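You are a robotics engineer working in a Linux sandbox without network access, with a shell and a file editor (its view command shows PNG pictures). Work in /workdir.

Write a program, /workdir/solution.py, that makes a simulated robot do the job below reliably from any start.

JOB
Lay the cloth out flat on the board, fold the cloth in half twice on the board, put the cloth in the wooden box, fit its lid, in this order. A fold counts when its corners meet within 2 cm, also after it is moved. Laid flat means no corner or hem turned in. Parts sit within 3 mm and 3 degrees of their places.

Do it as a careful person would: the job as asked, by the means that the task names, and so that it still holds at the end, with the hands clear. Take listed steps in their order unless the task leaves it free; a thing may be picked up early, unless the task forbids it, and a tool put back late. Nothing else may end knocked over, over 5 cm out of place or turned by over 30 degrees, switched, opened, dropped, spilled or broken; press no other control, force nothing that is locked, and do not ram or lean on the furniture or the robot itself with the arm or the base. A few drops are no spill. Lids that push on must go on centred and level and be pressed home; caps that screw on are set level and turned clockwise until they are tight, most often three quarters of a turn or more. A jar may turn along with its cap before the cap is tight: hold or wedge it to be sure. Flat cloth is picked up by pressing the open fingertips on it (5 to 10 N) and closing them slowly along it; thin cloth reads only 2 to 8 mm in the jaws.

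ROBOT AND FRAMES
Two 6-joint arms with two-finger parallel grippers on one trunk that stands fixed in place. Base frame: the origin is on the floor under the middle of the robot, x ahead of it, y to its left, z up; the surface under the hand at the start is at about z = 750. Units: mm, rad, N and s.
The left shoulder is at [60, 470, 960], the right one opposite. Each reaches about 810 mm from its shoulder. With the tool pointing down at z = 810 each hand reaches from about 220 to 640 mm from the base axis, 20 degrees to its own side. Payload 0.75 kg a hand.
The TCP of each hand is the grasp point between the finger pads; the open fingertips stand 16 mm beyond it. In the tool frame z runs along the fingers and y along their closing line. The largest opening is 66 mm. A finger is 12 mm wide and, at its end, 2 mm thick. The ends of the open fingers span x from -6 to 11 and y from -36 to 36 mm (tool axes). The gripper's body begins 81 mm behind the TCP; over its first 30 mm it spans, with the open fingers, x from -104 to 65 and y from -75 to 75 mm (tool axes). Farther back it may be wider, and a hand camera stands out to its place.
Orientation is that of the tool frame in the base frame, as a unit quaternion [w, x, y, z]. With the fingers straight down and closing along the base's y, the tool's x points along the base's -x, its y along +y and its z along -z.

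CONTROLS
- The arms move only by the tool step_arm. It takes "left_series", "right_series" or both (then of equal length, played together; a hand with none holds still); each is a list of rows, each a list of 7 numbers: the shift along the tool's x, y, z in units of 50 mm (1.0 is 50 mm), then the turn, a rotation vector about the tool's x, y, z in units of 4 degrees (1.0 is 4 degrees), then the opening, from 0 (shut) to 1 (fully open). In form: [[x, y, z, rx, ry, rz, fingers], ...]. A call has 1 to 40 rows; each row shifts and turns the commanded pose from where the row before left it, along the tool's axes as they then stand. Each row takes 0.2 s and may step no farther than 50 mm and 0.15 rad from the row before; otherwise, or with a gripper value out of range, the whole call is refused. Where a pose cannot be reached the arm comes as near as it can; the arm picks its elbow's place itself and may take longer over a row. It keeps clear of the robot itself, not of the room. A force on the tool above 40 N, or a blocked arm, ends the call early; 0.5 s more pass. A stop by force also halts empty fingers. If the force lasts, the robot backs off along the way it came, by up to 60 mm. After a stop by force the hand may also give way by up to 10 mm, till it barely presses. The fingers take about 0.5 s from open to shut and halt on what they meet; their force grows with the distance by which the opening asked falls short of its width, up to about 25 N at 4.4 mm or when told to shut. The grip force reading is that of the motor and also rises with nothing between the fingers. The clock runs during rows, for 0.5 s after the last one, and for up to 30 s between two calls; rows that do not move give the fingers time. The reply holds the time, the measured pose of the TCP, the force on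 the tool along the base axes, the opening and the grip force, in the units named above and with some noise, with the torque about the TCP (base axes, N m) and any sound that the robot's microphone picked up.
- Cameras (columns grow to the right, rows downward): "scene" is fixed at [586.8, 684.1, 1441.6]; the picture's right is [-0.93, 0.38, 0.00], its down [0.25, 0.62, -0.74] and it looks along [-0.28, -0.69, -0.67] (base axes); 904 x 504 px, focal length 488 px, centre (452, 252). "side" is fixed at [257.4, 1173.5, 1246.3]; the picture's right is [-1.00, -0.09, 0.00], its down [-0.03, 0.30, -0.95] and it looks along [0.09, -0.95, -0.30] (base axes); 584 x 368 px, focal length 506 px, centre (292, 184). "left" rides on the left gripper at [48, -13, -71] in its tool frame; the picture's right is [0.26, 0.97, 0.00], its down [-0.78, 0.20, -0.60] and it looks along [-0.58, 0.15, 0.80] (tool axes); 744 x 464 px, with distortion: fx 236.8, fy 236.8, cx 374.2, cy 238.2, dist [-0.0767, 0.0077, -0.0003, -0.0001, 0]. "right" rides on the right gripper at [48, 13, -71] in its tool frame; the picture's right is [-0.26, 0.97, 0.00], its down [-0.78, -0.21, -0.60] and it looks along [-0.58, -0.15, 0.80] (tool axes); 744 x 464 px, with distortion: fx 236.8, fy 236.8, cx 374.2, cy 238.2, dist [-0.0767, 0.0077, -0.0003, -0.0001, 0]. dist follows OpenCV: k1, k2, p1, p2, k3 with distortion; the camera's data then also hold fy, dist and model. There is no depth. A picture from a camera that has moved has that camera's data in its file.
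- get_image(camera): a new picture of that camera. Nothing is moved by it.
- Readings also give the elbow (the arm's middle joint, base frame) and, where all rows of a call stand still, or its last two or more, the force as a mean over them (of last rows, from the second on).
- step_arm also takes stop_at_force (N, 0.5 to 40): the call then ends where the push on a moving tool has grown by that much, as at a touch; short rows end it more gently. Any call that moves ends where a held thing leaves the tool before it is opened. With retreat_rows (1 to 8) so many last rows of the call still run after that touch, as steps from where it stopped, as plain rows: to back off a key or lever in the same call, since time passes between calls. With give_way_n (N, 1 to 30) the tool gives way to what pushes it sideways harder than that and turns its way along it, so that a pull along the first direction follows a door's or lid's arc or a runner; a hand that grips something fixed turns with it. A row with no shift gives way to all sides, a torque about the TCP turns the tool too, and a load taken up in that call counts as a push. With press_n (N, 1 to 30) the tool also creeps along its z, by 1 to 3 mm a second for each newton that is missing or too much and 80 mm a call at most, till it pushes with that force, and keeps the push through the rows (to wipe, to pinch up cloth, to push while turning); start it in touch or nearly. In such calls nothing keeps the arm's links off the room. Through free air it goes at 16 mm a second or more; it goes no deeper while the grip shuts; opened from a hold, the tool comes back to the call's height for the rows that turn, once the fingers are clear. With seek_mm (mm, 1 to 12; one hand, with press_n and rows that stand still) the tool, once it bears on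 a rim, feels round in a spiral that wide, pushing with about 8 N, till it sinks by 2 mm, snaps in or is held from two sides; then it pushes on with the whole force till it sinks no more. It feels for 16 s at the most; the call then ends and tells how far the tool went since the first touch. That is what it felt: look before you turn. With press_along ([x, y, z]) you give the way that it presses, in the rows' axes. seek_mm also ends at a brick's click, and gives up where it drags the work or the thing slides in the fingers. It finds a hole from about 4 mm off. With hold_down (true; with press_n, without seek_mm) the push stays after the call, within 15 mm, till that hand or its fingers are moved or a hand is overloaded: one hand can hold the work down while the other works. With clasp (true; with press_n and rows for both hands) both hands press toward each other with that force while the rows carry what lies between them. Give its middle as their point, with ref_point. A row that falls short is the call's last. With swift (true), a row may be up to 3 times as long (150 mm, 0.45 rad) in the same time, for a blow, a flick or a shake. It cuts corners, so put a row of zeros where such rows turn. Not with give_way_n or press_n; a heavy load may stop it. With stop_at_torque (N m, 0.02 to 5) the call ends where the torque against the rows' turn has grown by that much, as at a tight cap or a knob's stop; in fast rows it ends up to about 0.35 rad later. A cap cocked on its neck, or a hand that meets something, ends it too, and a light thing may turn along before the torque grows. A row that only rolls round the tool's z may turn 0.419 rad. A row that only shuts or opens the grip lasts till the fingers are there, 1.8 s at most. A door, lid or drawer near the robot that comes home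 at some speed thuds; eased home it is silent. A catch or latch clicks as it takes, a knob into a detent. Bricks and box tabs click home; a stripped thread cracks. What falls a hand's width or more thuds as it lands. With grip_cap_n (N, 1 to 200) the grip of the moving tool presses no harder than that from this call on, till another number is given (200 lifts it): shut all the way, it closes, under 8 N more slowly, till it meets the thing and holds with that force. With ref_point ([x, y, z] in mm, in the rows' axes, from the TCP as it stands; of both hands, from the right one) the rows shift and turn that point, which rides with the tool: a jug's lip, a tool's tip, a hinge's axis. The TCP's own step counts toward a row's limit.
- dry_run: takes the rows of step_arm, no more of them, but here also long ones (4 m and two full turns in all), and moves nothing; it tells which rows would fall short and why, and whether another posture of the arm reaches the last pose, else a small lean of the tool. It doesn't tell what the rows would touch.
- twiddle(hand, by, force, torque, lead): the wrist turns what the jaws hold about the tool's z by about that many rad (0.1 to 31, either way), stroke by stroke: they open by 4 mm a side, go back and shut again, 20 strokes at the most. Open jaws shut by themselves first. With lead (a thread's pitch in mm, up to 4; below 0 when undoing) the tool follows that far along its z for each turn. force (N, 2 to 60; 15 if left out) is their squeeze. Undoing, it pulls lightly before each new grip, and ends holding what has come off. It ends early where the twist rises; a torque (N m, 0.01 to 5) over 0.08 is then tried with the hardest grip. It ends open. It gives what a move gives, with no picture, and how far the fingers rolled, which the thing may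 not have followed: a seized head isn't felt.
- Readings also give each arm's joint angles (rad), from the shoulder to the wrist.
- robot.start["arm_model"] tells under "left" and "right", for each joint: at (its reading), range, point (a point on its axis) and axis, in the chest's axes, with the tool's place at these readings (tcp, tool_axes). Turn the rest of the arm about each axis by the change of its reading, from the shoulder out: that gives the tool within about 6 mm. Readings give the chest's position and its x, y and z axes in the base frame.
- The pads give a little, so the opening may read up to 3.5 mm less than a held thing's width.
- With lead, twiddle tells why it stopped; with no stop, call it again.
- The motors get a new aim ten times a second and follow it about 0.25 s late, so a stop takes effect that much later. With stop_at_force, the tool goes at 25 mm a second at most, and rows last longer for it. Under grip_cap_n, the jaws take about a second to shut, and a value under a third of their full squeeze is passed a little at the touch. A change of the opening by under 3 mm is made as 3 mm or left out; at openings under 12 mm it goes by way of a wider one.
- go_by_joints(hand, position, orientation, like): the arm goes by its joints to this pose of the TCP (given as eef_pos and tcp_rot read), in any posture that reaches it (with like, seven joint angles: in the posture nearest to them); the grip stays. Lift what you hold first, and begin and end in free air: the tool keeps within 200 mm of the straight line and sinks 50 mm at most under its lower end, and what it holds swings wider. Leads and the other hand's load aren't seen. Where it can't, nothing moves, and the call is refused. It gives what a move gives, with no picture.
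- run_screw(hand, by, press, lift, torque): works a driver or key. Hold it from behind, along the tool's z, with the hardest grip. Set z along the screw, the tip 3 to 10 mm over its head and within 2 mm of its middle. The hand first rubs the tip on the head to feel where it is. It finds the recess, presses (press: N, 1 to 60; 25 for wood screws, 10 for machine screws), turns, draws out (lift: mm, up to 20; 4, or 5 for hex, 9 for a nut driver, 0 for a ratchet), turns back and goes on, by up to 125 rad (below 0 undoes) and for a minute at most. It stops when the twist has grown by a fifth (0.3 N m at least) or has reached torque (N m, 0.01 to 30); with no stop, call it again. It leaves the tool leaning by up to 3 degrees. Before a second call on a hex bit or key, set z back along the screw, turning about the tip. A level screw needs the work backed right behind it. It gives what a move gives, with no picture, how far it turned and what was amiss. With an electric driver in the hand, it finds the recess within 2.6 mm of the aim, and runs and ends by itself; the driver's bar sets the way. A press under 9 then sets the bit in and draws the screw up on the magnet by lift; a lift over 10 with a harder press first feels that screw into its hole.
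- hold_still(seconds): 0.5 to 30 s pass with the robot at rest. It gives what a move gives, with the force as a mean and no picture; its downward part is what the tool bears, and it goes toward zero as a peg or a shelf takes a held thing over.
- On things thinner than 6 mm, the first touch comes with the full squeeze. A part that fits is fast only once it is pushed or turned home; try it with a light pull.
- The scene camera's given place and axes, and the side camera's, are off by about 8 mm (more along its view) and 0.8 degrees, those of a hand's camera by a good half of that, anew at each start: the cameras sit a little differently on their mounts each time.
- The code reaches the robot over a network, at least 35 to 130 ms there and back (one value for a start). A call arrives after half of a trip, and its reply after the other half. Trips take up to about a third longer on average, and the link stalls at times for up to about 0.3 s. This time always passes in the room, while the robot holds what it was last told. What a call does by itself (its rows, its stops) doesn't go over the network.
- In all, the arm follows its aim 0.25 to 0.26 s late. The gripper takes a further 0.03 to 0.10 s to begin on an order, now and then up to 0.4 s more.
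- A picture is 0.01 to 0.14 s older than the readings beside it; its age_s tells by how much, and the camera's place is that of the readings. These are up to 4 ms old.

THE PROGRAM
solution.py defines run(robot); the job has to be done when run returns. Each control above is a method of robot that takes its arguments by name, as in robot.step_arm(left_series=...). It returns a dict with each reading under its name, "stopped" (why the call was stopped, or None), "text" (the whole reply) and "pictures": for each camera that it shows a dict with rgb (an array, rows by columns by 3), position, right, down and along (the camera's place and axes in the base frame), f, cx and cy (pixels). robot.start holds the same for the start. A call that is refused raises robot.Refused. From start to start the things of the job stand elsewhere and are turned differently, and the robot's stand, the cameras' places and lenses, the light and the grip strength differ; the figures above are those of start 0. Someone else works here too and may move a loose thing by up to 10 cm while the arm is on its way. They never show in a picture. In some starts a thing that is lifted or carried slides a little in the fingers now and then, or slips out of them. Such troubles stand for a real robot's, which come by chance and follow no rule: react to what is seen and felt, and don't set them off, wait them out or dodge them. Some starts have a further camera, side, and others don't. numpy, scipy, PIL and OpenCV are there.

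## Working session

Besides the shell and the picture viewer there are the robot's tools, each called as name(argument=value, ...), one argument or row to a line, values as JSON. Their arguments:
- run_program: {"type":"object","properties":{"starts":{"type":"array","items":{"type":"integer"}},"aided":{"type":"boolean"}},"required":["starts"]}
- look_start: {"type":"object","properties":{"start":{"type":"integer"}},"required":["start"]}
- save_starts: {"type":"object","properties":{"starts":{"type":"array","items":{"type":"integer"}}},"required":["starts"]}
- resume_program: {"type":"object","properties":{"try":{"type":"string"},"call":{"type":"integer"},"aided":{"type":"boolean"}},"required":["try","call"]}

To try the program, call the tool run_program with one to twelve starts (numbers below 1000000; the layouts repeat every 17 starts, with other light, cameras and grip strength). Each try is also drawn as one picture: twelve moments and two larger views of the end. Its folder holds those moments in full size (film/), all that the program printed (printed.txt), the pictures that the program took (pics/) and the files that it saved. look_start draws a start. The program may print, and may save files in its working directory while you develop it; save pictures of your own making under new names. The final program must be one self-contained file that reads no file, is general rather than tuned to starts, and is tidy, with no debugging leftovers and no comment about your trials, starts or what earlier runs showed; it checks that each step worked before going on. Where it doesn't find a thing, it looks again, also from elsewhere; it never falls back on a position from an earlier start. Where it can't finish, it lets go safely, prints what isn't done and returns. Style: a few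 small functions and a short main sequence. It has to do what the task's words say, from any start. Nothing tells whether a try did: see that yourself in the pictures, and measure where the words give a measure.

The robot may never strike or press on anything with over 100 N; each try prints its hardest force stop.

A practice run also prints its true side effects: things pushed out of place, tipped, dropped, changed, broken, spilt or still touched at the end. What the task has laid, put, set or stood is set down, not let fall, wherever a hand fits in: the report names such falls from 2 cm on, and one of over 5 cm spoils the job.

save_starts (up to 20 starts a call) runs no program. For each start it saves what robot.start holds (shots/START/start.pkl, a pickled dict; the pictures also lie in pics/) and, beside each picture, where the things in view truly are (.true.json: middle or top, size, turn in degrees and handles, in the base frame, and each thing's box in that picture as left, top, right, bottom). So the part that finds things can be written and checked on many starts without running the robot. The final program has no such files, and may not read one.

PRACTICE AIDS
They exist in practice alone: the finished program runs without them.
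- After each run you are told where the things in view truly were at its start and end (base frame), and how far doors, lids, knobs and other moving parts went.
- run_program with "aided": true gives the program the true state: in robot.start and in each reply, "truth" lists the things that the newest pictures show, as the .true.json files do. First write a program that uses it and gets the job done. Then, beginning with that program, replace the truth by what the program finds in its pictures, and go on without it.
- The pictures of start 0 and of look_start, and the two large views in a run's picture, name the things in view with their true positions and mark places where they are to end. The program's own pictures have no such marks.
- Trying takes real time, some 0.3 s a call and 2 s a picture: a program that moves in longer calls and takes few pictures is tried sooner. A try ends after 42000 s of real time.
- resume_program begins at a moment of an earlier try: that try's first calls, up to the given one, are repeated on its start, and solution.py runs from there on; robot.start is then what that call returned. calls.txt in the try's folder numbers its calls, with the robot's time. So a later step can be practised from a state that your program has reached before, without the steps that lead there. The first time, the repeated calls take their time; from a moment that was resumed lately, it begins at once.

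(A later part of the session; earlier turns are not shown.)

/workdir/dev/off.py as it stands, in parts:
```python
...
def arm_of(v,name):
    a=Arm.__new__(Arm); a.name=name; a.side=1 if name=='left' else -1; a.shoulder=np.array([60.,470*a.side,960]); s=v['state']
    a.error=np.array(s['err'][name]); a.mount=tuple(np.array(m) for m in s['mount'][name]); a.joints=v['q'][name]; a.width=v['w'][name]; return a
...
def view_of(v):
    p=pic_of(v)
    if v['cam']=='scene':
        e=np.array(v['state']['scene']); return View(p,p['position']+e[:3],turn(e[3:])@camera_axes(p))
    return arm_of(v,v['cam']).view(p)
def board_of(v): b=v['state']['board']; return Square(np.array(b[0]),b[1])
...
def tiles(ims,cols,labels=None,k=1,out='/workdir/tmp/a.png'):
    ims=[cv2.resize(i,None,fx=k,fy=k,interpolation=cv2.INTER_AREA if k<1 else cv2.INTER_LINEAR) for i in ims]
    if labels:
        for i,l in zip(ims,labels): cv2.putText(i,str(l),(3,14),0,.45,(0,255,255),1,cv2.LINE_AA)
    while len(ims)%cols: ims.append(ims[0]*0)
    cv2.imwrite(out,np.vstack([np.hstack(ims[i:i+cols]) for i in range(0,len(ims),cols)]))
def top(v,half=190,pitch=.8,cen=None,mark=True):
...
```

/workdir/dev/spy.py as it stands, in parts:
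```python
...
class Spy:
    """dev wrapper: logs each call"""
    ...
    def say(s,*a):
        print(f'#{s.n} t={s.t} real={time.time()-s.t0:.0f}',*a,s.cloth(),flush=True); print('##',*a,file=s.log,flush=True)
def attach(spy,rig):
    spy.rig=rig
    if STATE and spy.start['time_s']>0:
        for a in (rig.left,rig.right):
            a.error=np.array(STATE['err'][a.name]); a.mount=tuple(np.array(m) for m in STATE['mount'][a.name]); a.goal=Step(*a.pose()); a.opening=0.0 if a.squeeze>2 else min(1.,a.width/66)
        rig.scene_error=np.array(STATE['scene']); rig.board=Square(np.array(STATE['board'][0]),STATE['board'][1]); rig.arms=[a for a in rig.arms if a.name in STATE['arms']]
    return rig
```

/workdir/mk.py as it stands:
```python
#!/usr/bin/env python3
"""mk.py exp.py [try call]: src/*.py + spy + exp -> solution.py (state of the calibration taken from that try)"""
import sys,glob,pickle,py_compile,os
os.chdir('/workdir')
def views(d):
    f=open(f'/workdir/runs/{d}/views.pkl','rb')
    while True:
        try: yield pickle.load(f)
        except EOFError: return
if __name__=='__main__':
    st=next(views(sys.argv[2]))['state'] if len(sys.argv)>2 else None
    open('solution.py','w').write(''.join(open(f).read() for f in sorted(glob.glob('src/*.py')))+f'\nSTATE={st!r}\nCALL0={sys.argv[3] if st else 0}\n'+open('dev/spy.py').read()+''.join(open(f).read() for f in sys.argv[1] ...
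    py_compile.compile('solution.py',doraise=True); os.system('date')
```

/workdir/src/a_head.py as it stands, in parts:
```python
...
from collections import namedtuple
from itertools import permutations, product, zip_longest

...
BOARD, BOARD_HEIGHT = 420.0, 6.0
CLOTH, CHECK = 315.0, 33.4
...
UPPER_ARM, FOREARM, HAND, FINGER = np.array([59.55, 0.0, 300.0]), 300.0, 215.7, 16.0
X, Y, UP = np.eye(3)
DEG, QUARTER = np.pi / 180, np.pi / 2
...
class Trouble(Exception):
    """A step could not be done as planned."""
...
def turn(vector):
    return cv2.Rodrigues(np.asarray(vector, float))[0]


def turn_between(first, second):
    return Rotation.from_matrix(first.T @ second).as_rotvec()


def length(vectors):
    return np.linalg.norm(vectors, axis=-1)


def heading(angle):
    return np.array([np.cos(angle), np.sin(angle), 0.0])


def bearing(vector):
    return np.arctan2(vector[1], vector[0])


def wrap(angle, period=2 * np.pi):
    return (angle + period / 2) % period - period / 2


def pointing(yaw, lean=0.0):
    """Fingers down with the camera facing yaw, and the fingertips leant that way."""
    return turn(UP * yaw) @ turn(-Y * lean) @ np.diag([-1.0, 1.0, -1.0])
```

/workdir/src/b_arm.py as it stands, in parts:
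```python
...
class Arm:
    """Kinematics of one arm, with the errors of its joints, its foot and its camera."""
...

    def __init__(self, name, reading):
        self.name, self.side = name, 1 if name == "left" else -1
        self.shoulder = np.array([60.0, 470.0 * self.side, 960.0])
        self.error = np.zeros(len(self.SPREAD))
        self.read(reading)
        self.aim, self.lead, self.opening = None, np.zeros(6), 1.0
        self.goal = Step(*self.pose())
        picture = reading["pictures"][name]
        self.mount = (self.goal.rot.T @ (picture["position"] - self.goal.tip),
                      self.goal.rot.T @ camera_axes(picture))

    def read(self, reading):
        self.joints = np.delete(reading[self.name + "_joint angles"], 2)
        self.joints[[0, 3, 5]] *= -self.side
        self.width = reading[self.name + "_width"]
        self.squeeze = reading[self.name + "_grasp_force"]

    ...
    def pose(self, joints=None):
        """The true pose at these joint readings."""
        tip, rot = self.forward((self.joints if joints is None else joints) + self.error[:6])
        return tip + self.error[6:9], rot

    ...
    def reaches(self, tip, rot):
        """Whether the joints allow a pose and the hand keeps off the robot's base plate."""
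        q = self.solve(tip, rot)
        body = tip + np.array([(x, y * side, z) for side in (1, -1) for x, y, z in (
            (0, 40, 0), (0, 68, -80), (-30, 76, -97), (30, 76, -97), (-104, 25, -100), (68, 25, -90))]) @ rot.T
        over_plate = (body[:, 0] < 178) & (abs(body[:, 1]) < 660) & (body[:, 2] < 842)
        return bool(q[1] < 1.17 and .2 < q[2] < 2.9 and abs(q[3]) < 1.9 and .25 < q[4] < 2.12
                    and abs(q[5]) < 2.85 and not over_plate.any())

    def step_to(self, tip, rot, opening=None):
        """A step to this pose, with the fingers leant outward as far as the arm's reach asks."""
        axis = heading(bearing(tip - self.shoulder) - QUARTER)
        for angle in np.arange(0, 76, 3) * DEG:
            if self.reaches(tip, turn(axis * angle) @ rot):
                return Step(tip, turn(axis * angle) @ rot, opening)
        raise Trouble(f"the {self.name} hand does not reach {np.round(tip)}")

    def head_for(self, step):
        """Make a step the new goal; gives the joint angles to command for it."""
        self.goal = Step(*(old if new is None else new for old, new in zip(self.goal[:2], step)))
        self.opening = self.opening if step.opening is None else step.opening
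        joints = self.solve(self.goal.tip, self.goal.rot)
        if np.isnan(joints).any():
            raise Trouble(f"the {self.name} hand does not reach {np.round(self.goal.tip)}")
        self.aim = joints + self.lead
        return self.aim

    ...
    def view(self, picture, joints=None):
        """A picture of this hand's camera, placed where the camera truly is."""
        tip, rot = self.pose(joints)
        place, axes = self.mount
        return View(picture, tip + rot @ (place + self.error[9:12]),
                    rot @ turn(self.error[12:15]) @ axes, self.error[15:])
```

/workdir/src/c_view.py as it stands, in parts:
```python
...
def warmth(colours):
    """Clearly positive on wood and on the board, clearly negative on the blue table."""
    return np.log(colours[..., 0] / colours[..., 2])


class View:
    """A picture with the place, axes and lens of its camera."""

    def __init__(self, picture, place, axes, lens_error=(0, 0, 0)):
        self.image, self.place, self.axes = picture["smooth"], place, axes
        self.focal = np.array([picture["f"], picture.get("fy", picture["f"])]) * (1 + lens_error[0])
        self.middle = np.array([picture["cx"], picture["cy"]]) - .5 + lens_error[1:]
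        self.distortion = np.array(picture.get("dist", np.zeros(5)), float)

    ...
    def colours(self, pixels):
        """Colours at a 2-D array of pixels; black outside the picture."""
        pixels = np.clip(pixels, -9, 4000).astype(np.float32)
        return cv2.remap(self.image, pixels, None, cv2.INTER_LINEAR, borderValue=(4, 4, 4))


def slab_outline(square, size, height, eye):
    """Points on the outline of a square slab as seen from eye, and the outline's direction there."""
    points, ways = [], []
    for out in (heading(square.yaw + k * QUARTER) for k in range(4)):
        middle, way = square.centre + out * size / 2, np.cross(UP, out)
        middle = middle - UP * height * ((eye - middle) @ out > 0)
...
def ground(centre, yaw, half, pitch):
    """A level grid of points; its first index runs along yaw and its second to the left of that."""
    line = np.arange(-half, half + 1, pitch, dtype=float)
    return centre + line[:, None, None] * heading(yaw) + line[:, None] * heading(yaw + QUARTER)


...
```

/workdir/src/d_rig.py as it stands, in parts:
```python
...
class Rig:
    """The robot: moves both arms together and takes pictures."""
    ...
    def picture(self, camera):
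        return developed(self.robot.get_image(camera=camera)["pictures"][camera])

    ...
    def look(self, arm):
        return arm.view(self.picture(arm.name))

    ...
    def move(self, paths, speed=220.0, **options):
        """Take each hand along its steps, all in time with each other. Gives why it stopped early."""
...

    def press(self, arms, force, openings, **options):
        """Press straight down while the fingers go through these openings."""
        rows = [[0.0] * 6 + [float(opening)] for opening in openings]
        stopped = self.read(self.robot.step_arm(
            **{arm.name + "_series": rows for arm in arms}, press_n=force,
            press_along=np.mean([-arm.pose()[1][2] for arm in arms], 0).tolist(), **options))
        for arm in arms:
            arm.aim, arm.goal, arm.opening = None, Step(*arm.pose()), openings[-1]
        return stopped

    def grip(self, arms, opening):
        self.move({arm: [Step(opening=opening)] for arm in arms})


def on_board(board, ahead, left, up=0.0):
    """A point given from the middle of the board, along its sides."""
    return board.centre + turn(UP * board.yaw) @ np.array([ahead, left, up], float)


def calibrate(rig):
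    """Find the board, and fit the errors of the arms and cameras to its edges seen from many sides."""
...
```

```bash
cd /workdir && python3 - <<'E'
s=open('src/b_arm.py').read()
old=s[s.index("        body = tip + np.array"):s.index("        over_plate")]
s=s.replace(old,"        body = tip + self.BODY @ rot.T\n")
s=s.replace('''
    def __init__(self, name, reading):''','''    BODY = np.array([(x, y * side, z) for side in (1, -1) for x, y, z in (
        (0, 40, 0), (0, 68, -80), (-30, 76, -97), (30, 76, -97), (-104, 25, -100), (68, 25, -90))])

    def __init__(self, name, reading):''')
s=s.replace('''    def head_for(self''','''    def level_step(self, tip, yaw, slack=0, least=0):
        """A step to tip with both fingertips level, facing within slack degrees of yaw; or None."""
        leans = range(least or -36, 40, 3)
        for lean, off in sorted(product(leans, range(-slack, slack + 1, 10)),
                                key=lambda choice: abs(choice[0] - 5) + abs(choice[1])):
            rot = pointing(yaw + off * DEG, lean * DEG)
            if all(self.reaches(tip + UP * up, rot) for up in (-8, 60)):
                return Step(tip, rot)
        return None

    def head_for(self''')
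s=s.replace('''        return View(picture, tip + rot @ (place + self.error[9:12]),
                    rot @ turn(self.error[12:15]) @ axes, self.error[15:])''','''        place = place + self.error[9:12]
        return View(picture, tip + rot @ place, rot @ turn(self.error[12:15]) @ axes, self.error[15:],
                    rot @ np.cross(Y, 12 * X - place))''')
open('src/b_arm.py','w').write(s)

s=open('src/c_view.py').read()
s=s.replace('''lens_error=(0, 0, 0)):
        self.image, self.place, self.axes = picture["smooth"], place, axes''','''lens_error=(0, 0, 0), free_side=-UP):
        self.image, self.place, self.axes, self.free_side = picture["smooth"], place, axes, free_side''')
s=s.replace('''borderValue=(4, 4, 4))
''','''borderValue=(4, 4, 4))

    def shows(self, points):
        """Whether points are in the picture and on the side that is free of the fingers."""
        pixels = self.pixels(points)
        inside = (pixels > 2) & (pixels < np.array(self.image.shape[1::-1]) - 3)
        return inside.all(-1) & ((points - self.place) @ self.free_side > 0)
''')
open('src/c_view.py','w').write(s)

s=open('src/d_rig.py').read()
a=s.index("    def press(self"); b=s.index("    def grip(self")
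s=s[:a]+'''    def carry(self, *targets, speed=200.0):
        """Take the hands through these targets as if a bar joined them. Gives why it stopped early."""
        arms = list(targets[0])
        paths = {arm: [] for arm in arms}
        for start, end in zip([{arm: arm.goal for arm in arms}, *targets], targets):
            tips = np.array([[target[arm].tip for arm in arms] for target in (start, end)])
            middles = tips.mean(1)
            spokes = tips - middles[:, None]
            swing = wrap(bearing(spokes[1, 0]) - bearing(spokes[0, 0]))
            for share in np.linspace(0, 1, int(length(tips[1] - tips[0]).max() / 100) + 2)[1:]:
                for arm, first, last in zip(arms, *spokes):
                    spoke = turn(UP * swing * share) @ mix(first, turn(-UP * swing) @ last, share)
                    rot = start[arm].rot @ turn(turn_between(start[arm].rot, end[arm].rot) * share)
                    paths[arm].append(arm.step_to(mix(*middles, share) + spoke, rot))
        return self.move(paths, speed)

    def press(self, arms, force, openings, slide=np.zeros(3), along=None, **options):
        """Press down, or along a way in the tool's axes, while the fingers go through these openings."""
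        rots = [arm.pose()[1] for arm in arms]
        series = {arm.name + "_series": [[*(slide @ rot / 50 / len(openings)).tolist(), 0, 0, 0, float(opening)]
                                         for opening in openings] for arm, rot in zip(arms, rots)}
        along = -np.mean(rots, 0)[2] if along is None else along
        stopped = self.read(self.robot.step_arm(**series, press_n=force, press_along=along.tolist(), **options))
        for arm in arms:
            arm.aim, arm.goal, arm.opening = None, Step(*arm.pose()), openings[-1]
        return stopped

'''+s[b:]
open('src/d_rig.py','w').write(s)
s=open('src/a_head.py').read()
s=s.replace('''def heading(''','''def mix(first, second, share):
    return first + (second - first) * share


def heading(''').replace("import permutations, product","import combinations, permutations, product").replace('''Step = ''','''Corner = namedtuple("Corner", "score place inward")
Step = ''')
open('src/a_head.py','w').write(s)
E
cat > src/e_sight.py <<'E'
# ---------------------------------------------------------------- seeing the cloth

class Cloth:
    """The cloth as seen from above: a level grid with its footprint and its red lines."""

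    HALF, PITCH = 300, 2.0

    def __init__(self, views, around, board):
        self.points = ground(np.r_[around[:2], board.centre[2] + 2], 0, self.HALF, self.PITCH)
        shown = np.array([view.shows(self.points) for view in views])
        colours = np.array([view.colours(view.pixels(self.points)) for view in views])
        pale = np.array([self.pale(view, seen) for view, seen in zip(views, colours)])
        allowed = (self.points[..., 0] > 150) | (abs(self.points[..., 1]) > 680)
        allowed &= (self.points - board.centre) @ heading(board.yaw) < 280
        parts = ndimage.label(ndimage.binary_opening(
            (pale | ~shown).all(0) & shown.any(0) & allowed, np.ones((3, 3))))[0]
        largest = parts == np.bincount(parts.ravel(), minlength=2)[1:].argmax() + 1
        self.mask = ndimage.binary_fill_holes(ndimage.binary_closing(largest, np.ones((3, 3))))
        self.whole = ndimage.binary_erosion(shown.any(0), iterations=3)[self.mask].all()
        self.cells = self.points[self.mask]
        self.share = len(self.cells) * (self.PITCH / CLOTH) ** 2
        nearest = (np.array([length(self.points - view.place) for view in views]) + 1e4 * ~shown).argmin(0)
        red = np.choose(nearest, np.log(colours[..., 0] / colours[..., 1]))
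        inner = ndimage.binary_erosion(self.mask, iterations=2).astype(float)
        self.red = inner * (red - ndimage.gaussian_filter(red * inner, 6)
                            / (ndimage.gaussian_filter(inner, 6) + 1e-6))

    @staticmethod
    def pale(view, colours):
        """Which colours are neither blue like the table nor as dark or as yellow as the board."""
        brown = view.image[(warmth(view.image) > .3) & (view.image[..., 0] > 1.15 * view.image[..., 1])]
        _, board_green, board_blue = np.median(brown, 0) if len(brown) > 3000 else (130, 100, 75)
        green, blue = colours[..., 1], colours[..., 2]
        warm = warmth(colours) > -.12
        bright = blue > np.maximum(1.25 * board_blue, .58 * ndimage.maximum_filter(blue * warm, 7))
        return ndimage.binary_closing(warm & bright & (green / blue < .96 * board_green / board_blue))

    def at(self, layer, points):
        cells = (np.asarray(points) - self.points[0, 0])[..., :2] / self.PITCH
        return ndimage.map_coordinates(layer.astype(float), np.moveaxis(cells, -1, 0), order=1)

    def corners(self):
        """Places where the outline is square, best first; true corners have red lines along both hems."""
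        def match(layer, kernel):
            return cv2.filter2D(layer.astype(np.float32), -1, kernel.astype(np.float32))

        offsets, angles, scores = ground(np.zeros(3), 0, 66, self.PITCH), np.arange(0, 360, 6) * DEG, []
        for angle in angles:
            u, v = offsets @ heading(angle - QUARTER / 2), offsets @ heading(angle + QUARTER / 2)
            depth, near = np.minimum(u, v), np.maximum(u, v) < 44
            inside, outside, patch = near & (abs(depth - 6) < 5), near & (abs(depth + 7) < 5), near & (depth > 5)
            lines = np.exp(-((u - 24) / 6) ** 2) + np.exp(-((v - 24) / 6) ** 2)
            lines = patch * (lines - lines[patch].mean()) / lines[patch].std() / patch.sum()
            shape = match(self.mask, inside / inside.sum() - outside / outside.sum())
            likeness = match(self.red, lines) / np.sqrt(abs(match(self.red ** 2, patch / patch.sum())) + 2e-5)
            scores.append(np.maximum(shape, 0) * (.5 + .7 * np.maximum(likeness, 0)))
        best, angle = np.max(scores, 0), angles[np.argmax(scores, 0)]
        peaks = (best == ndimage.maximum_filter(best, 25)) & (best > .2)
        return sorted(map(Corner, best[peaks], self.points[peaks], angle[peaks]), key=lambda c: -c.score)


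def lookout(arm, centre):
    """A pose from which this hand's camera sees the surroundings of centre, clear of the fingers."""
    for (back, lean), off in product(((180, 20), (230, 25), (290, 30), (360, 35), (440, 41), (540, 47)),
                                     (90, 75, 60, 45)):
        yaw = -arm.side * off * DEG
        tip, rot = centre - heading(yaw) * back + UP * 370, pointing(yaw, lean * DEG) @ turn(UP * arm.side * 15 * DEG)
        if arm.reaches(tip, rot):
            return Step(tip, rot)
    raise Trouble(f"the {arm.name} hand cannot look at {np.round(centre)}")


def survey(rig, centre):
    """Lift the hands and take a picture of centre with each of them."""
    clear = rig.board.centre[2] + 110
    rig.move({arm: [arm.step_to(arm.goal.tip + UP * max(clear - arm.goal.tip[2], 0), arm.goal.rot),
                    lookout(arm, centre), Step()] for arm in rig.arms})
    return [rig.look(arm) for arm in rig.arms]


def find_cloth(rig, expected):
    """Look for the cloth where it is expected, then all along the table."""
    for centre in (expected, *(on_board(rig.board, 0, left) for left in (0, 360, -250))):
        for _ in range(2):
            cloth = Cloth(survey(rig, centre), centre, rig.board)
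            if cloth.share < .07:
                break
            if cloth.whole:
                return cloth
            centre = cloth.cells.mean(0)
        else:
            return cloth
    raise Trouble("the cloth is not in view")


E
cat > src/f_cloth.py <<'E'
# ---------------------------------------------------------------- handling the cloth

def holding(arms):
    return all(arm.width > .7 for arm in arms)


def apart(holds):
    """Whether two hands at these poses keep off each other."""
    (first, first_rot, _), (second, second_rot, _) = holds.values()
    way = heading(bearing(second - first))
    body = np.vstack([Arm.BODY, [(side * 45, 0, -HAND) for side in (1, -1)]])
    return (body @ first_rot.T @ way).max() - (body @ second_rot.T @ way).min() + 20 < length(second - first)


def pinch(rig, holds, opening):
    """Press the open fingertips on the cloth and close them slowly. Tells whether all hands have it."""
    rig.move({arm: [arm.step_to(hold.tip + UP * 110, hold.rot, opening)] for arm, hold in holds.items()})
    rig.move({arm: [Step(hold.tip + UP * up, hold.rot) for up in (50, 18, 8)] for arm, hold in holds.items()}, 120)
    stopped = rig.press(holds, 7, [opening, opening, *np.linspace(opening, .2, int(opening * 9)), 0.0])
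    for _ in range(3):
        if stopped or min(arm.squeeze for arm in holds) < 10:
            stopped = rig.press(holds, 7, [0.0] * 3)
    return holding(holds)


def let_go(rig, arms):
    rig.grip(arms, .6)


def lay_down(rig, ends, way, drop):
    """Trail the hanging cloth onto the board along way, till the hands are at ends."""
    def shifted(back, up):
        return {arm: Step(end.tip - way * back * drop + UP * up * drop, end.rot) for arm, end in ends.items()}

    rig.carry(shifted(1.25, 1.15))
    rig.carry(*(shifted(*point) for point in ((1.18, 1.0), (.8, .86), (.45, .66), (.15, .36), (0, 0))), speed=160)


def shake_out(rig, corners):
    """Hang the cloth from one hand and lay it down lengthwise. Gives where it then lies."""
    for corner, arm in product(corners, rig.arms):
        tip = corner.place + heading(corner.inward) * 30
        if hold := arm.level_step(tip, bearing(tip - arm.shoulder), 30):
            break
    else:
        raise Trouble("the cloth is out of reach")
    end = Step(np.array([350.0, 290.0 * arm.side, rig.board.centre[2] + 10]), pointing(-arm.side * 45 * DEG))
    if pinch(rig, {arm: hold}, .55):
        rig.carry({arm: Step(tip + UP * 330, hold.rot)})
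        lay_down(rig, {arm: end}, Y * arm.side, 365)
        tip = end.tip - Y * arm.side * 170
    let_go(rig, [arm])
    return tip


def pair_rating(first, second):
    """Corners far apart are good to hold, and those at the two ends of one hem are best."""
    span, way = length(second.place - first.place), bearing(second.place - first.place)
    turns = np.array([wrap(first.inward - way), -wrap(second.inward - way - np.pi)])
    askew = min(abs(turns - side * QUARTER / 2).max() for side in (1, -1))
    hem = np.clip(1.5 - askew / (30 * DEG), 0, 1) * (220 < span < CLOTH + 15)
    return (first.score + second.score) * (1 + .5 * hem) + min(span, 280) / 280


def corner_holds(rig, cloth, corners):
    """Poses of both hands at the best pair of corners that they reach, or None."""
    for first, second in sorted(combinations(corners, 2), key=lambda pair: -pair_rating(*pair))[:8]:
        tips = [corner.place + heading(corner.inward) * 35 for corner in (first, second)]
        if length(second.place - first.place) > CLOTH + 15:
            # Off the diagonal, the two other corners come to lie apart.
            hems = [heading(first.inward + side * QUARTER / 2) for side in (1, -1)]
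            tips[0] = tips[0] + 55 * max(hems, key=lambda hem: cloth.at(
                cloth.mask, mix(first.place, tips[0], .3) + np.outer(np.arange(0, 110, 5), hem)).sum())
        for left, right in sorted(permutations(tips), key=lambda order: order[1][1]):
            holds = {rig.left: rig.left.level_step(left, bearing(right - left), 90),
                     rig.right: rig.right.level_step(right, bearing(left - right), 90)}
            if left[1] > right[1] - 80 and all(holds.values()) and apart(holds):
                return holds
    return None


def work_place(rig):
    """The middle of the cloth's place on the board, drawn toward where both hands reach best."""
    toward = turn(-UP * rig.board.yaw) @ (np.array([405.0, 0, 0]) - rig.board.centre)
    return on_board(rig.board, *np.clip(toward[:2], -28, 28))


def stretch_out(rig, cloth, holds):
    """Hang the cloth between both hands, draw it taut and lay it on the board. Gives where it then lies."""
    left, right = (hold.tip for hold in holds.values())
    swing = wrap(rig.board.yaw + QUARTER - bearing(left - right))
    way = heading(rig.board.yaw) * np.sign(np.cross(left - right, cloth.cells.mean(0) - right)[2])
    yaws = {arm: bearing(hold.rot[:, 1]) - QUARTER + swing for arm, hold in holds.items()}
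    across, place = heading(rig.board.yaw + QUARTER), work_place(rig)
    if not pinch(rig, holds, .55):
        let_go(rig, holds)
        return cloth.cells.mean(0)
    rig.carry({arm: Step(hold.tip + UP * 150, hold.rot) for arm, hold in holds.items()},
              {arm: Step(place + across * arm.side * (length(left - right) / 2 - 5) + UP * 320,
                         pointing(rig.board.yaw - arm.side * QUARTER, 12 * DEG)) for arm in holds})
    rig.press(holds, 2, [0.0] * 3, along=turn(Y * 12 * DEG) @ X)
    span = min(length(rig.left.goal.tip - rig.right.goal.tip) - 6, 380)
    rig.robot.say('span', length(left - right), span, [arm.width for arm in holds])
    ends = {arm: place + way * 115 + across * arm.side * span / 2 + UP * 10 for arm in holds}
    ends = {arm: arm.level_step(tip, yaws[arm], 40) or Step(tip, pointing(yaws[arm])) for arm, tip in ends.items()}
    lay_down(rig, ends, way, min(CLOTH ** 2 / (span + 50) - 42, 280))
    rig.robot.say('laid')
    rig.press(holds, 3, np.linspace(.2, .56, 4), slide=way * 22)
    return place


E
cat > dev/e10.py <<'E'
def true_corners(rig):
    s=rig.robot; return s.corners()+rig.board.centre-np.array(s.T['board']['top'])
def run(robot):
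    spy=Spy(robot); rig=attach(spy,Rig(spy)); calibrate(rig); B=rig.board
    at=on_board(B,0,360)
    try:
      for k in range(6):
        cloth=find_cloth(rig,at); C=cloth.corners(); c=true_corners(rig); sides=length(c-np.roll(c,1,0))
        spy.say(k,'share',round(cloth.share,2),'sides',sides.round(),[(round(float(x.score),2),int(length((c-x.place)[:,:2]).argmin()),int(length((c-x.place)[:,:2]).min())) for x in C[:6]])
        if sides.min()>306 and cloth.share>.93: break
        H=corner_holds(rig,cloth,C[:7]) if cloth.share>.3 else None
        if H: spy.say('holds',[(int(length((c-h.tip)[:,:2]).argmin()),int(length((c-h.tip)[:,:2]).min())) for h in H.values()])
        at=stretch_out(rig,cloth,H) if H else shake_out(rig,C)
    except Exception: import traceback; spy.say(traceback.format_exc())
    print(' '*3000)
E
./mk.py dev/e10.py; cat > tmp/v1.py <<'E'
exec(open('/workdir/dev/off.py').read())
import time
def show(C,v,half=220,p=1.2):
    B=board_of(v); cen=C.cells.mean(0); im=top(v,half,p,cen); f=lambda x:tuple(int(k) for k in (((x-cen)[:2]+half)/p)[::-1])
    for x in C.points[C.mask&~ndimage.binary_erosion(C.mask)]: cv2.circle(im,f(x),0,(0,255,0),-1)
    for c in C.corners()[:7]: cv2.line(im,f(c.place),f(c.place+heading(c.inward)*25),(0,0,255),1); cv2.putText(im,f'{c.score:.2f}'[1:],f(c.place+heading(c.inward)*25),0,.45,(0,0,0),2)
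    return im
ims=[]
for V in [[v for v in mk.views('010_start0') if v['n'] in(117,118)]]+[[v for v in mk.views('011_start0') if v['n']>135]]+[[v for v in mk.views(f'008_start{s}') if v['cam']=='left'][:2] for s in (0,2,5,7,13,16)]:
    t=time.time(); C=Cloth([view_of(v) for v in V],np.array(V[0]['T']['cloth']['centre']),board_of(V[0])); ims.append(show(C,V[-1])); print(C.share,C.whole,time.time()-t)
tiles(ims,4)
for n in('left','right'):
    a=arm_of(V[0],n)
    for c in ([370,360,750],[450,210,750],[280,400,750],[350,120,750],[454,-149,750],[400,-400,750]): print(n,c,lookout(a,np.array(c)).tip)
E
sed -n '3,7p' tmp/v1.py >> dev/off.py; python3 tmp/v1.py
```

```text
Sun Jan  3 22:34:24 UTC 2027
0.9597178130511465 True 0.6554899215698242
0.5956563366087176 False 0.6160469055175781
0.028581506676744774 False 0.6196739673614502
0.01648778029730411 False 0.6158056259155273
0.029871504157218443 False 0.6439206600189209
0.021526832955404387 False 0.6141293048858643
0.02233308138070043 False 0.6051156520843506
0.02382464096749811 False 0.5991168022155762
left [370, 360, 750] [ 370.  540. 1120.]
left [450, 210, 750] [ 450.  390. 1120.]
left [280, 400, 750] [ 280.  580. 1120.]
left [350, 120, 750] [ 350.  300. 1120.]
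left [454, -149, 750] [ 364.     6.9 1120. ]
left [400, -400, 750] [ 306.8  -52.3 1120. ]
right [370, 360, 750] [ 294.9   79.9 1120. ]
right [450, 210, 750] [ 390.5  -12.2 1120. ]
right [280, 400, 750] [ 280.   40. 1120.]
right [350, 120, 750] [ 350.  -60. 1120.]
right [454, -149, 750] [ 454. -329. 1120.]
right [400, -400, 750] [ 400. -580. 1120.]
```

View /workdir/tmp/a.png

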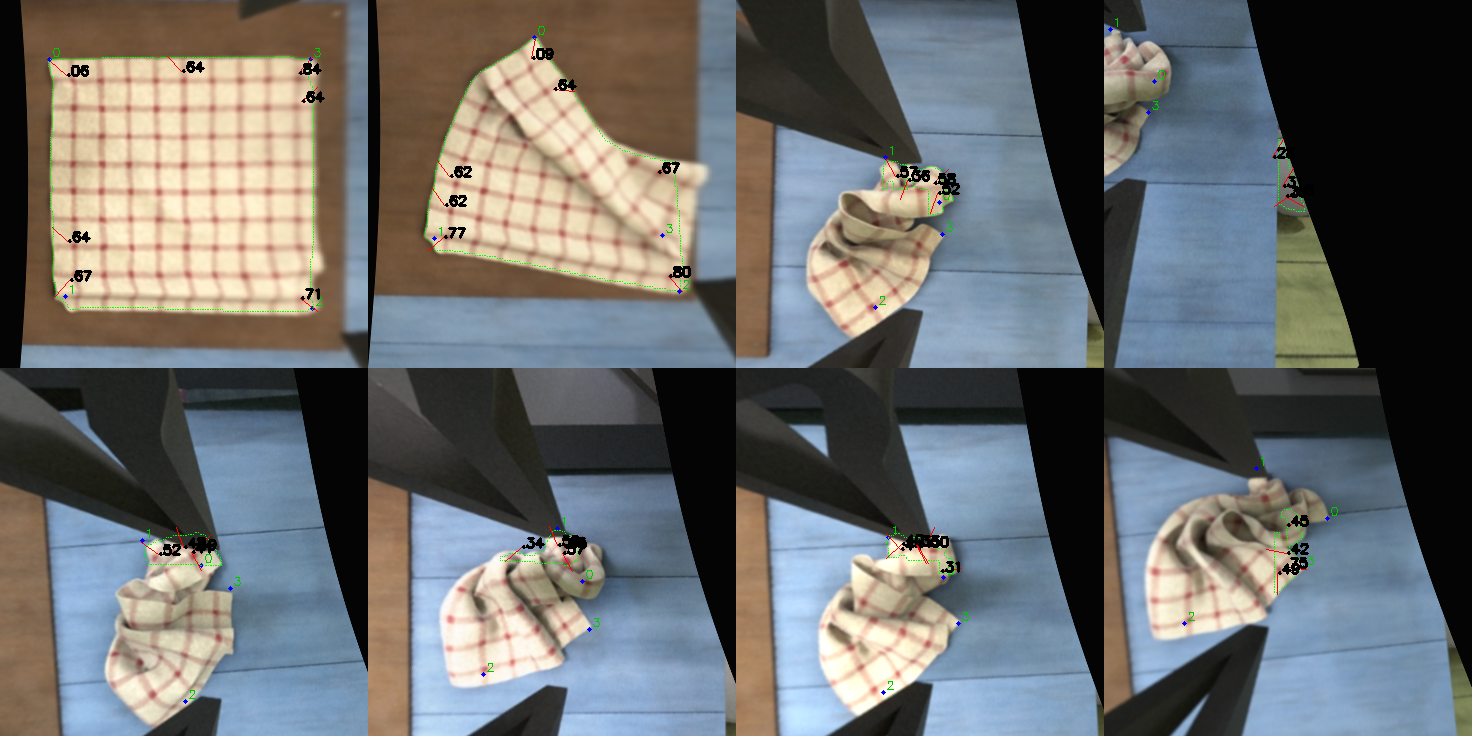

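```bash
cd /workdir && cat > sub.py <<'E'
def sub(f,*pairs):
    p='/workdir/'+f; s=open(p).read()
    for a,b in zip(pairs[::2],pairs[1::2]):
        if isinstance(a,tuple):
            i=s.index(a[0]); j=s.index(a[1],i) if a[1] else len(s); s=s[:i]+b+s[j:]
        else:
            assert s.count(a)==1,(f,a,s.count(a)); s=s.replace(a,b)
    open(p,'w').write(s)
E
python3 - <<'E'
from sub import sub
sub('src/e_sight.py',
"self.pale(view, seen) for","self.pale(view, seen, board) for",
"        allowed &= (self.points - board.centre) @ heading(board.yaw) < 280\n","        allowed &= (abs((self.points - board.centre) @ turn(UP * board.yaw)) < (280, 590, 9)).all(-1)\n",
("    def pale(view","        green, blue"),'''    def pale(view, colours, board):
        """Which colours are neither blue like the table nor as dark or as yellow as the board."""
        brown = view.colours(view.pixels(ground(*board, BOARD / 2 - 6, 6)))
        brown = brown[(warmth(brown) > .33) & (brown[..., 0] > np.maximum(1.17 * brown[..., 1], 70))]
        _, board_green, board_blue = np.median(brown, 0) if len(brown) > 200 else (130, 100, 75)
''',
("            inside, outside, patch","            lines = np.exp"),'''            patch = near & (depth > 5)
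''',
("            shape = match","            likeness"),'''            bands = [[near & side & (abs(depth - middle) < 5) for middle in (6, -7)] for side in (u < v, v < u)]
            shape = np.minimum(*(match(self.mask, within / within.sum() - beyond / beyond.sum())
                                 for within, beyond in bands))
''',
"np.maximum(shape, 0) * (.5 + .7 * np.maximum(likeness, 0))","np.maximum(shape, 0) ** 2 * (.5 + .6 * np.maximum(likeness, 0))",
"(best > .2)","(best > .15)")
E
./mk.py dev/e10.py
```

```text
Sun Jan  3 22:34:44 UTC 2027
```

run_program(
  starts=[0,1,2,3,5,6,7,8,9,11,13,16],
  aided=true,
)

```text
start 0: the program ran to its end; ended at 149 s after 87 calls; force stops 5, the hardest at 52 N; side effects: paste cloth is still touched; picture: runs/015_start0/film.png
truly, at the start (base frame, mm): cloth middle [456.0, 279.0, 765.0], its own corners [[426.0, 346.0, 745.0], [372.0, 281.0, 751.0], [552.0, 269.0, 745.0], [464.0, 349.0, 746.0]], 23% lying open; board top [398.0, -69.0, 750.0], turned -91.0 degrees; cloth box top [301.0, -417.0, 750.0], turned -91.0 degrees; wooden lid middle [562.0, -417.0, 766.0], turned -73.0 degrees; wooden box middle [301.0, -417.0, 767.0], turned -91.0 degrees
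truly, at the end (base frame, mm): cloth middle [345.0, 266.0, 760.0], its own corners [[293.0, 226.0, 758.0], [303.0, 311.0, 773.0], [385.0, 268.0, 745.0], [363.0, 178.0, 746.0]], 24% lying open; board top [398.0, -69.0, 750.0], turned -91.0 degrees; cloth box top [301.0, -417.0, 750.0], turned -91.0 degrees; wooden lid middle [562.0, -417.0, 766.0], turned -73.0 degrees; myrrh jar middle [768.0, 178.0, 782.0], turned -111.0 degrees; clove jar middle [770.0, 273.0, 799.0], turned -96.0 degrees; juniper jar middle [780.0, 77.0, 791.0], turned -103.0 degrees; benzoin jar middle [786.0, -8.0, 799.0], turned -74.0 degrees

start 1: the program ran to its end; ended at 167 s after 95 calls; force stops 2, the hardest at 40 N; side effects: none; picture: runs/015_start1/film.png
truly, at the start (base frame, mm): cloth middle [465.0, 190.0, 755.0], its own corners [[426.0, 253.0, 739.0], [370.0, 185.0, 748.0], [577.0, 173.0, 739.0], [466.0, 266.0, 740.0]], 26% lying open; board top [434.0, -149.0, 744.0], turned -91.0 degrees; cloth box top [337.0, -497.0, 744.0], turned -91.0 degrees; wooden lid middle [604.0, -496.0, 760.0], turned 99.0 degrees; wooden box middle [337.0, -497.0, 760.0], turned -91.0 degrees
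truly, at the end (base frame, mm): cloth middle [376.0, 162.0, 751.0], its own corners [[274.0, 286.0, 752.0], [323.0, 146.0, 739.0], [377.0, -31.0, 753.0], [333.0, 109.0, 739.0]], 32% lying open; board top [434.0, -149.0, 744.0], turned -91.0 degrees; cloth box top [337.0, -497.0, 744.0], turned -91.0 degrees; wooden lid middle [604.0, -496.0, 760.0], turned 99.0 degrees

start 2: the program ran to its end; ended at 141 s after 88 calls; force stops 2, the hardest at 59 N; side effects: none; picture: runs/015_start2/film.png
truly, at the start (base frame, mm): cloth middle [427.0, 351.0, 755.0], its own corners [[405.0, 417.0, 734.0], [342.0, 364.0, 741.0], [535.0, 308.0, 734.0], [442.0, 409.0, 734.0]], 22% lying open; board top [421.0, -32.0, 739.0], turned -91.0 degrees; cloth box top [324.0, -381.0, 739.0], turned -91.0 degrees; wooden lid middle [600.0, -383.0, 755.0], turned -117.0 degrees; wooden box middle [324.0, -381.0, 755.0], turned -91.0 degrees
truly, at the end (base frame, mm): cloth middle [336.0, 230.0, 753.0], its own corners [[396.0, 277.0, 734.0], [304.0, 314.0, 748.0], [375.0, 234.0, 734.0], [325.0, 187.0, 736.0]], 19% lying open; board top [421.0, -32.0, 739.0], turned -91.0 degrees; cloth box top [324.0, -381.0, 739.0], turned -91.0 degrees; wooden lid middle [600.0, -383.0, 755.0], turned -117.0 degrees

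start 3: the program ran to its end; ended at 139 s after 88 calls; force stops 1, the hardest at 40 N; side effects: paste cloth is still touched; picture: runs/015_start3/film.png
truly, at the start (base frame, mm): cloth middle [487.0, 199.0, 766.0], its own corners [[453.0, 255.0, 745.0], [396.0, 208.0, 755.0], [607.0, 171.0, 745.0], [484.0, 267.0, 747.0]], 25% lying open; board top [454.0, -141.0, 750.0], turned -91.0 degrees; cloth box top [360.0, -490.0, 750.0], turned -91.0 degrees; wooden lid middle [607.0, -522.0, 766.0], turned 91.0 degrees; wooden box middle [360.0, -490.0, 767.0], turned -91.0 degrees
truly, at the end (base frame, mm): cloth middle [441.0, -112.0, 770.0], its own corners [[347.0, -122.0, 751.0], [387.0, -177.0, 751.0], [452.0, -131.0, 752.0], [434.0, -118.0, 751.0]], 17% lying open; board top [454.0, -141.0, 750.0], turned -91.0 degrees; cloth box top [360.0, -490.0, 750.0], turned -91.0 degrees; wooden lid middle [607.0, -522.0, 766.0], turned 91.0 degrees; wooden box middle [360.0, -490.0, 767.0], turned -91.0 degrees

start 5: the program ran to its end; ended at 167 s after 95 calls; force stops 0; side effects: none; picture: runs/015_start5/film.png
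truly, at the start (base frame, mm): cloth middle [425.0, 282.0, 755.0], its own corners [[371.0, 321.0, 740.0], [341.0, 250.0, 742.0], [534.0, 302.0, 740.0], [398.0, 356.0, 741.0]], 24% lying open; board top [431.0, -74.0, 745.0], turned -85.0 degrees; cloth box top [370.0, -430.0, 745.0], turned -85.0 degrees; wooden lid middle [656.0, -426.0, 761.0], turned 100.0 degrees; wooden box middle [370.0, -430.0, 761.0], turned -85.0 degrees
truly, at the end (base frame, mm): cloth middle [375.0, 184.0, 762.0], its own corners [[359.0, 146.0, 747.0], [450.0, 139.0, 746.0], [444.0, 214.0, 740.0], [385.0, 207.0, 740.0]], 18% lying open; board top [431.0, -74.0, 745.0], turned -85.0 degrees; cloth box top [370.0, -430.0, 745.0], turned -85.0 degrees; wooden lid middle [656.0, -426.0, 761.0], turned 100.0 degrees

start 6: the program ran to its end; ended at 182 s after 108 calls; force stops 0; side effects: paste cloth is still touched; picture: runs/015_start6/film.png
truly, at the start (base frame, mm): cloth middle [356.0, 301.0, 768.0], its own corners [[333.0, 369.0, 747.0], [271.0, 315.0, 758.0], [458.0, 265.0, 748.0], [373.0, 369.0, 750.0]], 23% lying open; board top [438.0, -94.0, 752.0], turned -84.0 degrees; cloth box top [384.0, -452.0, 752.0], turned -84.0 degrees; wooden lid middle [663.0, -409.0, 768.0], turned -90.0 degrees; wooden box middle [384.0, -452.0, 769.0], turned -84.0 degrees
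truly, at the end (base frame, mm): cloth middle [420.0, -61.0, 755.0], its own corners [[501.0, 97.0, 769.0], [564.0, -200.0, 753.0], [288.0, -225.0, 753.0], [294.0, 43.0, 753.0]], 84% lying open; board top [438.0, -94.0, 752.0], turned -84.0 degrees; cloth box top [384.0, -452.0, 752.0], turned -84.0 degrees; wooden lid middle [663.0, -409.0, 768.0], turned -90.0 degrees; sage jar middle [817.0, -212.0, 793.0], turned -82.0 degrees; laurel jar middle [812.0, -86.0, 784.0], turned -84.0 degrees; juniper jar middle [799.0, 98.0, 793.0], turned -96.0 degrees; myrrh jar middle [774.0, 197.0, 784.0], turned -104.0 degrees; benzoin jar middle [815.0, 14.0, 801.0], turned -67.0 degrees; wooden box middle [384.0, -452.0, 769.0], turned -84.0 degrees; cassia jar middle [845.0, -297.0, 801.0], turned -103.0 degrees; clove jar middle [765.0, 291.0, 801.0], turned -89.0 degrees; orris jar middle [855.0, -395.0, 784.0], turned -96.0 degrees; sandal jar middle [774.0, 378.0, 793.0], turned -83.0 degrees; vetiver jar middle [865.0, -490.0, 793.0], turned -105.0 degrees

start 7: the program ran to its end; ended at 154 s after 89 calls; force stops 1, the hardest at 51 N; side effects: none; picture: runs/015_start7/film.png
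truly, at the start (base frame, mm): cloth middle [321.0, 296.0, 769.0], its own corners [[306.0, 359.0, 750.0], [242.0, 328.0, 757.0], [417.0, 240.0, 752.0], [363.0, 367.0, 752.0]], 25% lying open; board top [369.0, -66.0, 756.0], turned -90.0 degrees; cloth box top [282.0, -415.0, 755.0], turned -90.0 degrees; wooden lid middle [532.0, -469.0, 771.0], turned 93.0 degrees; wooden box middle [282.0, -415.0, 772.0], turned -90.0 degrees
truly, at the end (base frame, mm): cloth middle [466.0, -39.0, 777.0], its own corners [[533.0, -137.0, 759.0], [551.0, -18.0, 756.0], [447.0, -2.0, 766.0], [437.0, -20.0, 758.0]], 22% lying open; board top [369.0, -66.0, 756.0], turned -90.0 degrees; cloth box top [282.0, -415.0, 755.0], turned -90.0 degrees; wooden lid middle [532.0, -469.0, 771.0], turned 93.0 degrees; benzoin jar middle [756.0, 1.0, 804.0], turned -73.0 degrees; laurel jar middle [741.0, -98.0, 787.0], turned -91.0 degrees; juniper jar middle [749.0, 86.0, 796.0], turned -102.0 degrees; sage jar middle [733.0, -223.0, 796.0], turned -88.0 degrees

start 8: the program ran to its end; ended at 125 s after 82 calls; force stops 2, the hardest at 40 N; side effects: paste cloth is still touched; picture: runs/015_start8/film.png
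truly, at the start (base frame, mm): cloth middle [284.0, 316.0, 748.0], its own corners [[249.0, 375.0, 731.0], [190.0, 322.0, 741.0], [388.0, 297.0, 731.0], [300.0, 395.0, 731.0]], 23% lying open; board top [380.0, -14.0, 736.0], turned -86.0 degrees; cloth box top [314.0, -369.0, 736.0], turned -86.0 degrees; wooden lid middle [559.0, -381.0, 752.0], turned 7.0 degrees; wooden box middle [314.0, -369.0, 753.0], turned -86.0 degrees
truly, at the end (base frame, mm): cloth middle [319.0, 177.0, 756.0], its own corners [[416.0, 159.0, 737.0], [303.0, 230.0, 731.0], [375.0, 104.0, 737.0], [345.0, 128.0, 739.0]], 17% lying open; board top [380.0, -14.0, 736.0], turned -86.0 degrees; cloth box top [314.0, -369.0, 736.0], turned -86.0 degrees; wooden lid middle [559.0, -381.0, 752.0], turned 7.0 degrees

start 9: the program ran to its end; ended at 141 s after 91 calls; force stops 4, the hardest at 62 N; side effects: paste cloth is still touched; picture: runs/015_start9/film.png
truly, at the start (base frame, mm): cloth middle [389.0, 301.0, 766.0], its own corners [[349.0, 350.0, 752.0], [296.0, 307.0, 751.0], [491.0, 280.0, 749.0], [386.0, 388.0, 749.0]], 29% lying open; board top [394.0, -67.0, 754.0], turned -89.0 degrees; cloth box top [312.0, -419.0, 754.0], turned -89.0 degrees; wooden lid middle [577.0, -407.0, 770.0], turned 165.0 degrees; wooden box middle [312.0, -419.0, 770.0], turned -89.0 degrees
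truly, at the end (base frame, mm): cloth middle [273.0, 150.0, 766.0], its own corners [[290.0, 160.0, 749.0], [210.0, 124.0, 755.0], [191.0, 260.0, 749.0], [170.0, 112.0, 756.0]], 28% lying open; board top [394.0, -67.0, 754.0], turned -89.0 degrees; cloth box top [312.0, -419.0, 754.0], turned -89.0 degrees; wooden lid middle [577.0, -407.0, 770.0], turned 165.0 degrees

start 11: the program ran to its end; ended at 131 s after 86 calls; force stops 2, the hardest at 57 N; side effects: none; picture: runs/015_start11/film.png
truly, at the start (base frame, mm): cloth middle [427.0, 307.0, 763.0], its own corners [[422.0, 394.0, 749.0], [361.0, 345.0, 761.0], [510.0, 234.0, 749.0], [477.0, 372.0, 751.0]], 25% lying open; board top [431.0, -74.0, 754.0], turned -92.0 degrees; cloth box top [329.0, -421.0, 754.0], turned -92.0 degrees; wooden lid middle [579.0, -428.0, 770.0], turned -96.0 degrees; wooden box middle [329.0, -421.0, 770.0], turned -92.0 degrees; sage jar middle [790.0, -243.0, 795.0], turned -90.0 degrees; cassia jar middle [806.0, -330.0, 803.0], turned -111.0 degrees; orris jar middle [802.0, -429.0, 786.0], turned -104.0 degrees
truly, at the end (base frame, mm): cloth middle [365.0, -181.0, 774.0], its own corners [[382.0, -215.0, 755.0], [431.0, -219.0, 756.0], [383.0, -291.0, 784.0], [448.0, -109.0, 758.0]], 20% lying open; board top [431.0, -74.0, 754.0], turned -92.0 degrees; cloth box top [329.0, -421.0, 754.0], turned -92.0 degrees; wooden lid middle [579.0, -428.0, 770.0], turned -96.0 degrees; wooden box middle [329.0, -421.0, 770.0], turned -92.0 degrees

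start 13: the program ran to its end; ended at 172 s after 91 calls; force stops 1, the hardest at 40 N; side effects: none; picture: runs/015_start13/film.png
truly, at the start (base frame, mm): cloth middle [390.0, 260.0, 756.0], its own corners [[355.0, 322.0, 738.0], [307.0, 257.0, 745.0], [493.0, 251.0, 738.0], [411.0, 340.0, 740.0]], 24% lying open; board top [402.0, -98.0, 744.0], turned -87.0 degrees; cloth box top [328.0, -451.0, 743.0], turned -87.0 degrees; wooden lid middle [594.0, -451.0, 759.0], turned -84.0 degrees; wooden box middle [328.0, -451.0, 760.0], turned -87.0 degrees
truly, at the end (base frame, mm): cloth middle [351.0, 248.0, 755.0], its own corners [[283.0, 199.0, 738.0], [326.0, 294.0, 752.0], [390.0, 165.0, 759.0], [435.0, 153.0, 751.0]], 21% lying open; board top [402.0, -98.0, 744.0], turned -87.0 degrees; cloth box top [328.0, -451.0, 743.0], turned -87.0 degrees; wooden lid middle [594.0, -451.0, 759.0], turned -84.0 degrees

start 16: the program ran to its end; ended at 151 s after 85 calls; force stops 0; side effects: paste cloth is still touched; picture: runs/015_start16/film.png
truly, at the start (base frame, mm): cloth middle [297.0, 347.0, 752.0], its own corners [[270.0, 459.0, 736.0], [210.0, 374.0, 743.0], [396.0, 288.0, 736.0], [329.0, 430.0, 736.0]], 28% lying open; board top [384.0, -1.0, 741.0], turned -84.0 degrees; cloth box top [331.0, -359.0, 741.0], turned -84.0 degrees; wooden lid middle [613.0, -424.0, 757.0], turned -168.0 degrees; wooden box middle [331.0, -359.0, 757.0], turned -84.0 degrees
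truly, at the end (base frame, mm): cloth middle [330.0, 171.0, 749.0], its own corners [[398.0, 243.0, 736.0], [352.0, 75.0, 742.0], [365.0, 13.0, 742.0], [416.0, 215.0, 742.0]], 37% lying open; board top [384.0, -1.0, 741.0], turned -84.0 degrees; cloth box top [331.0, -359.0, 741.0], turned -84.0 degrees; wooden lid middle [613.0, -424.0, 757.0], turned -168.0 degrees; myrrh jar middle [719.0, 291.0, 773.0], turned -104.0 degrees; clove jar middle [709.0, 385.0, 790.0], turned -89.0 degrees; juniper jar middle [744.0, 192.0, 782.0], turned -96.0 degrees; sandal jar middle [718.0, 472.0, 782.0], turned -83.0 degrees
```

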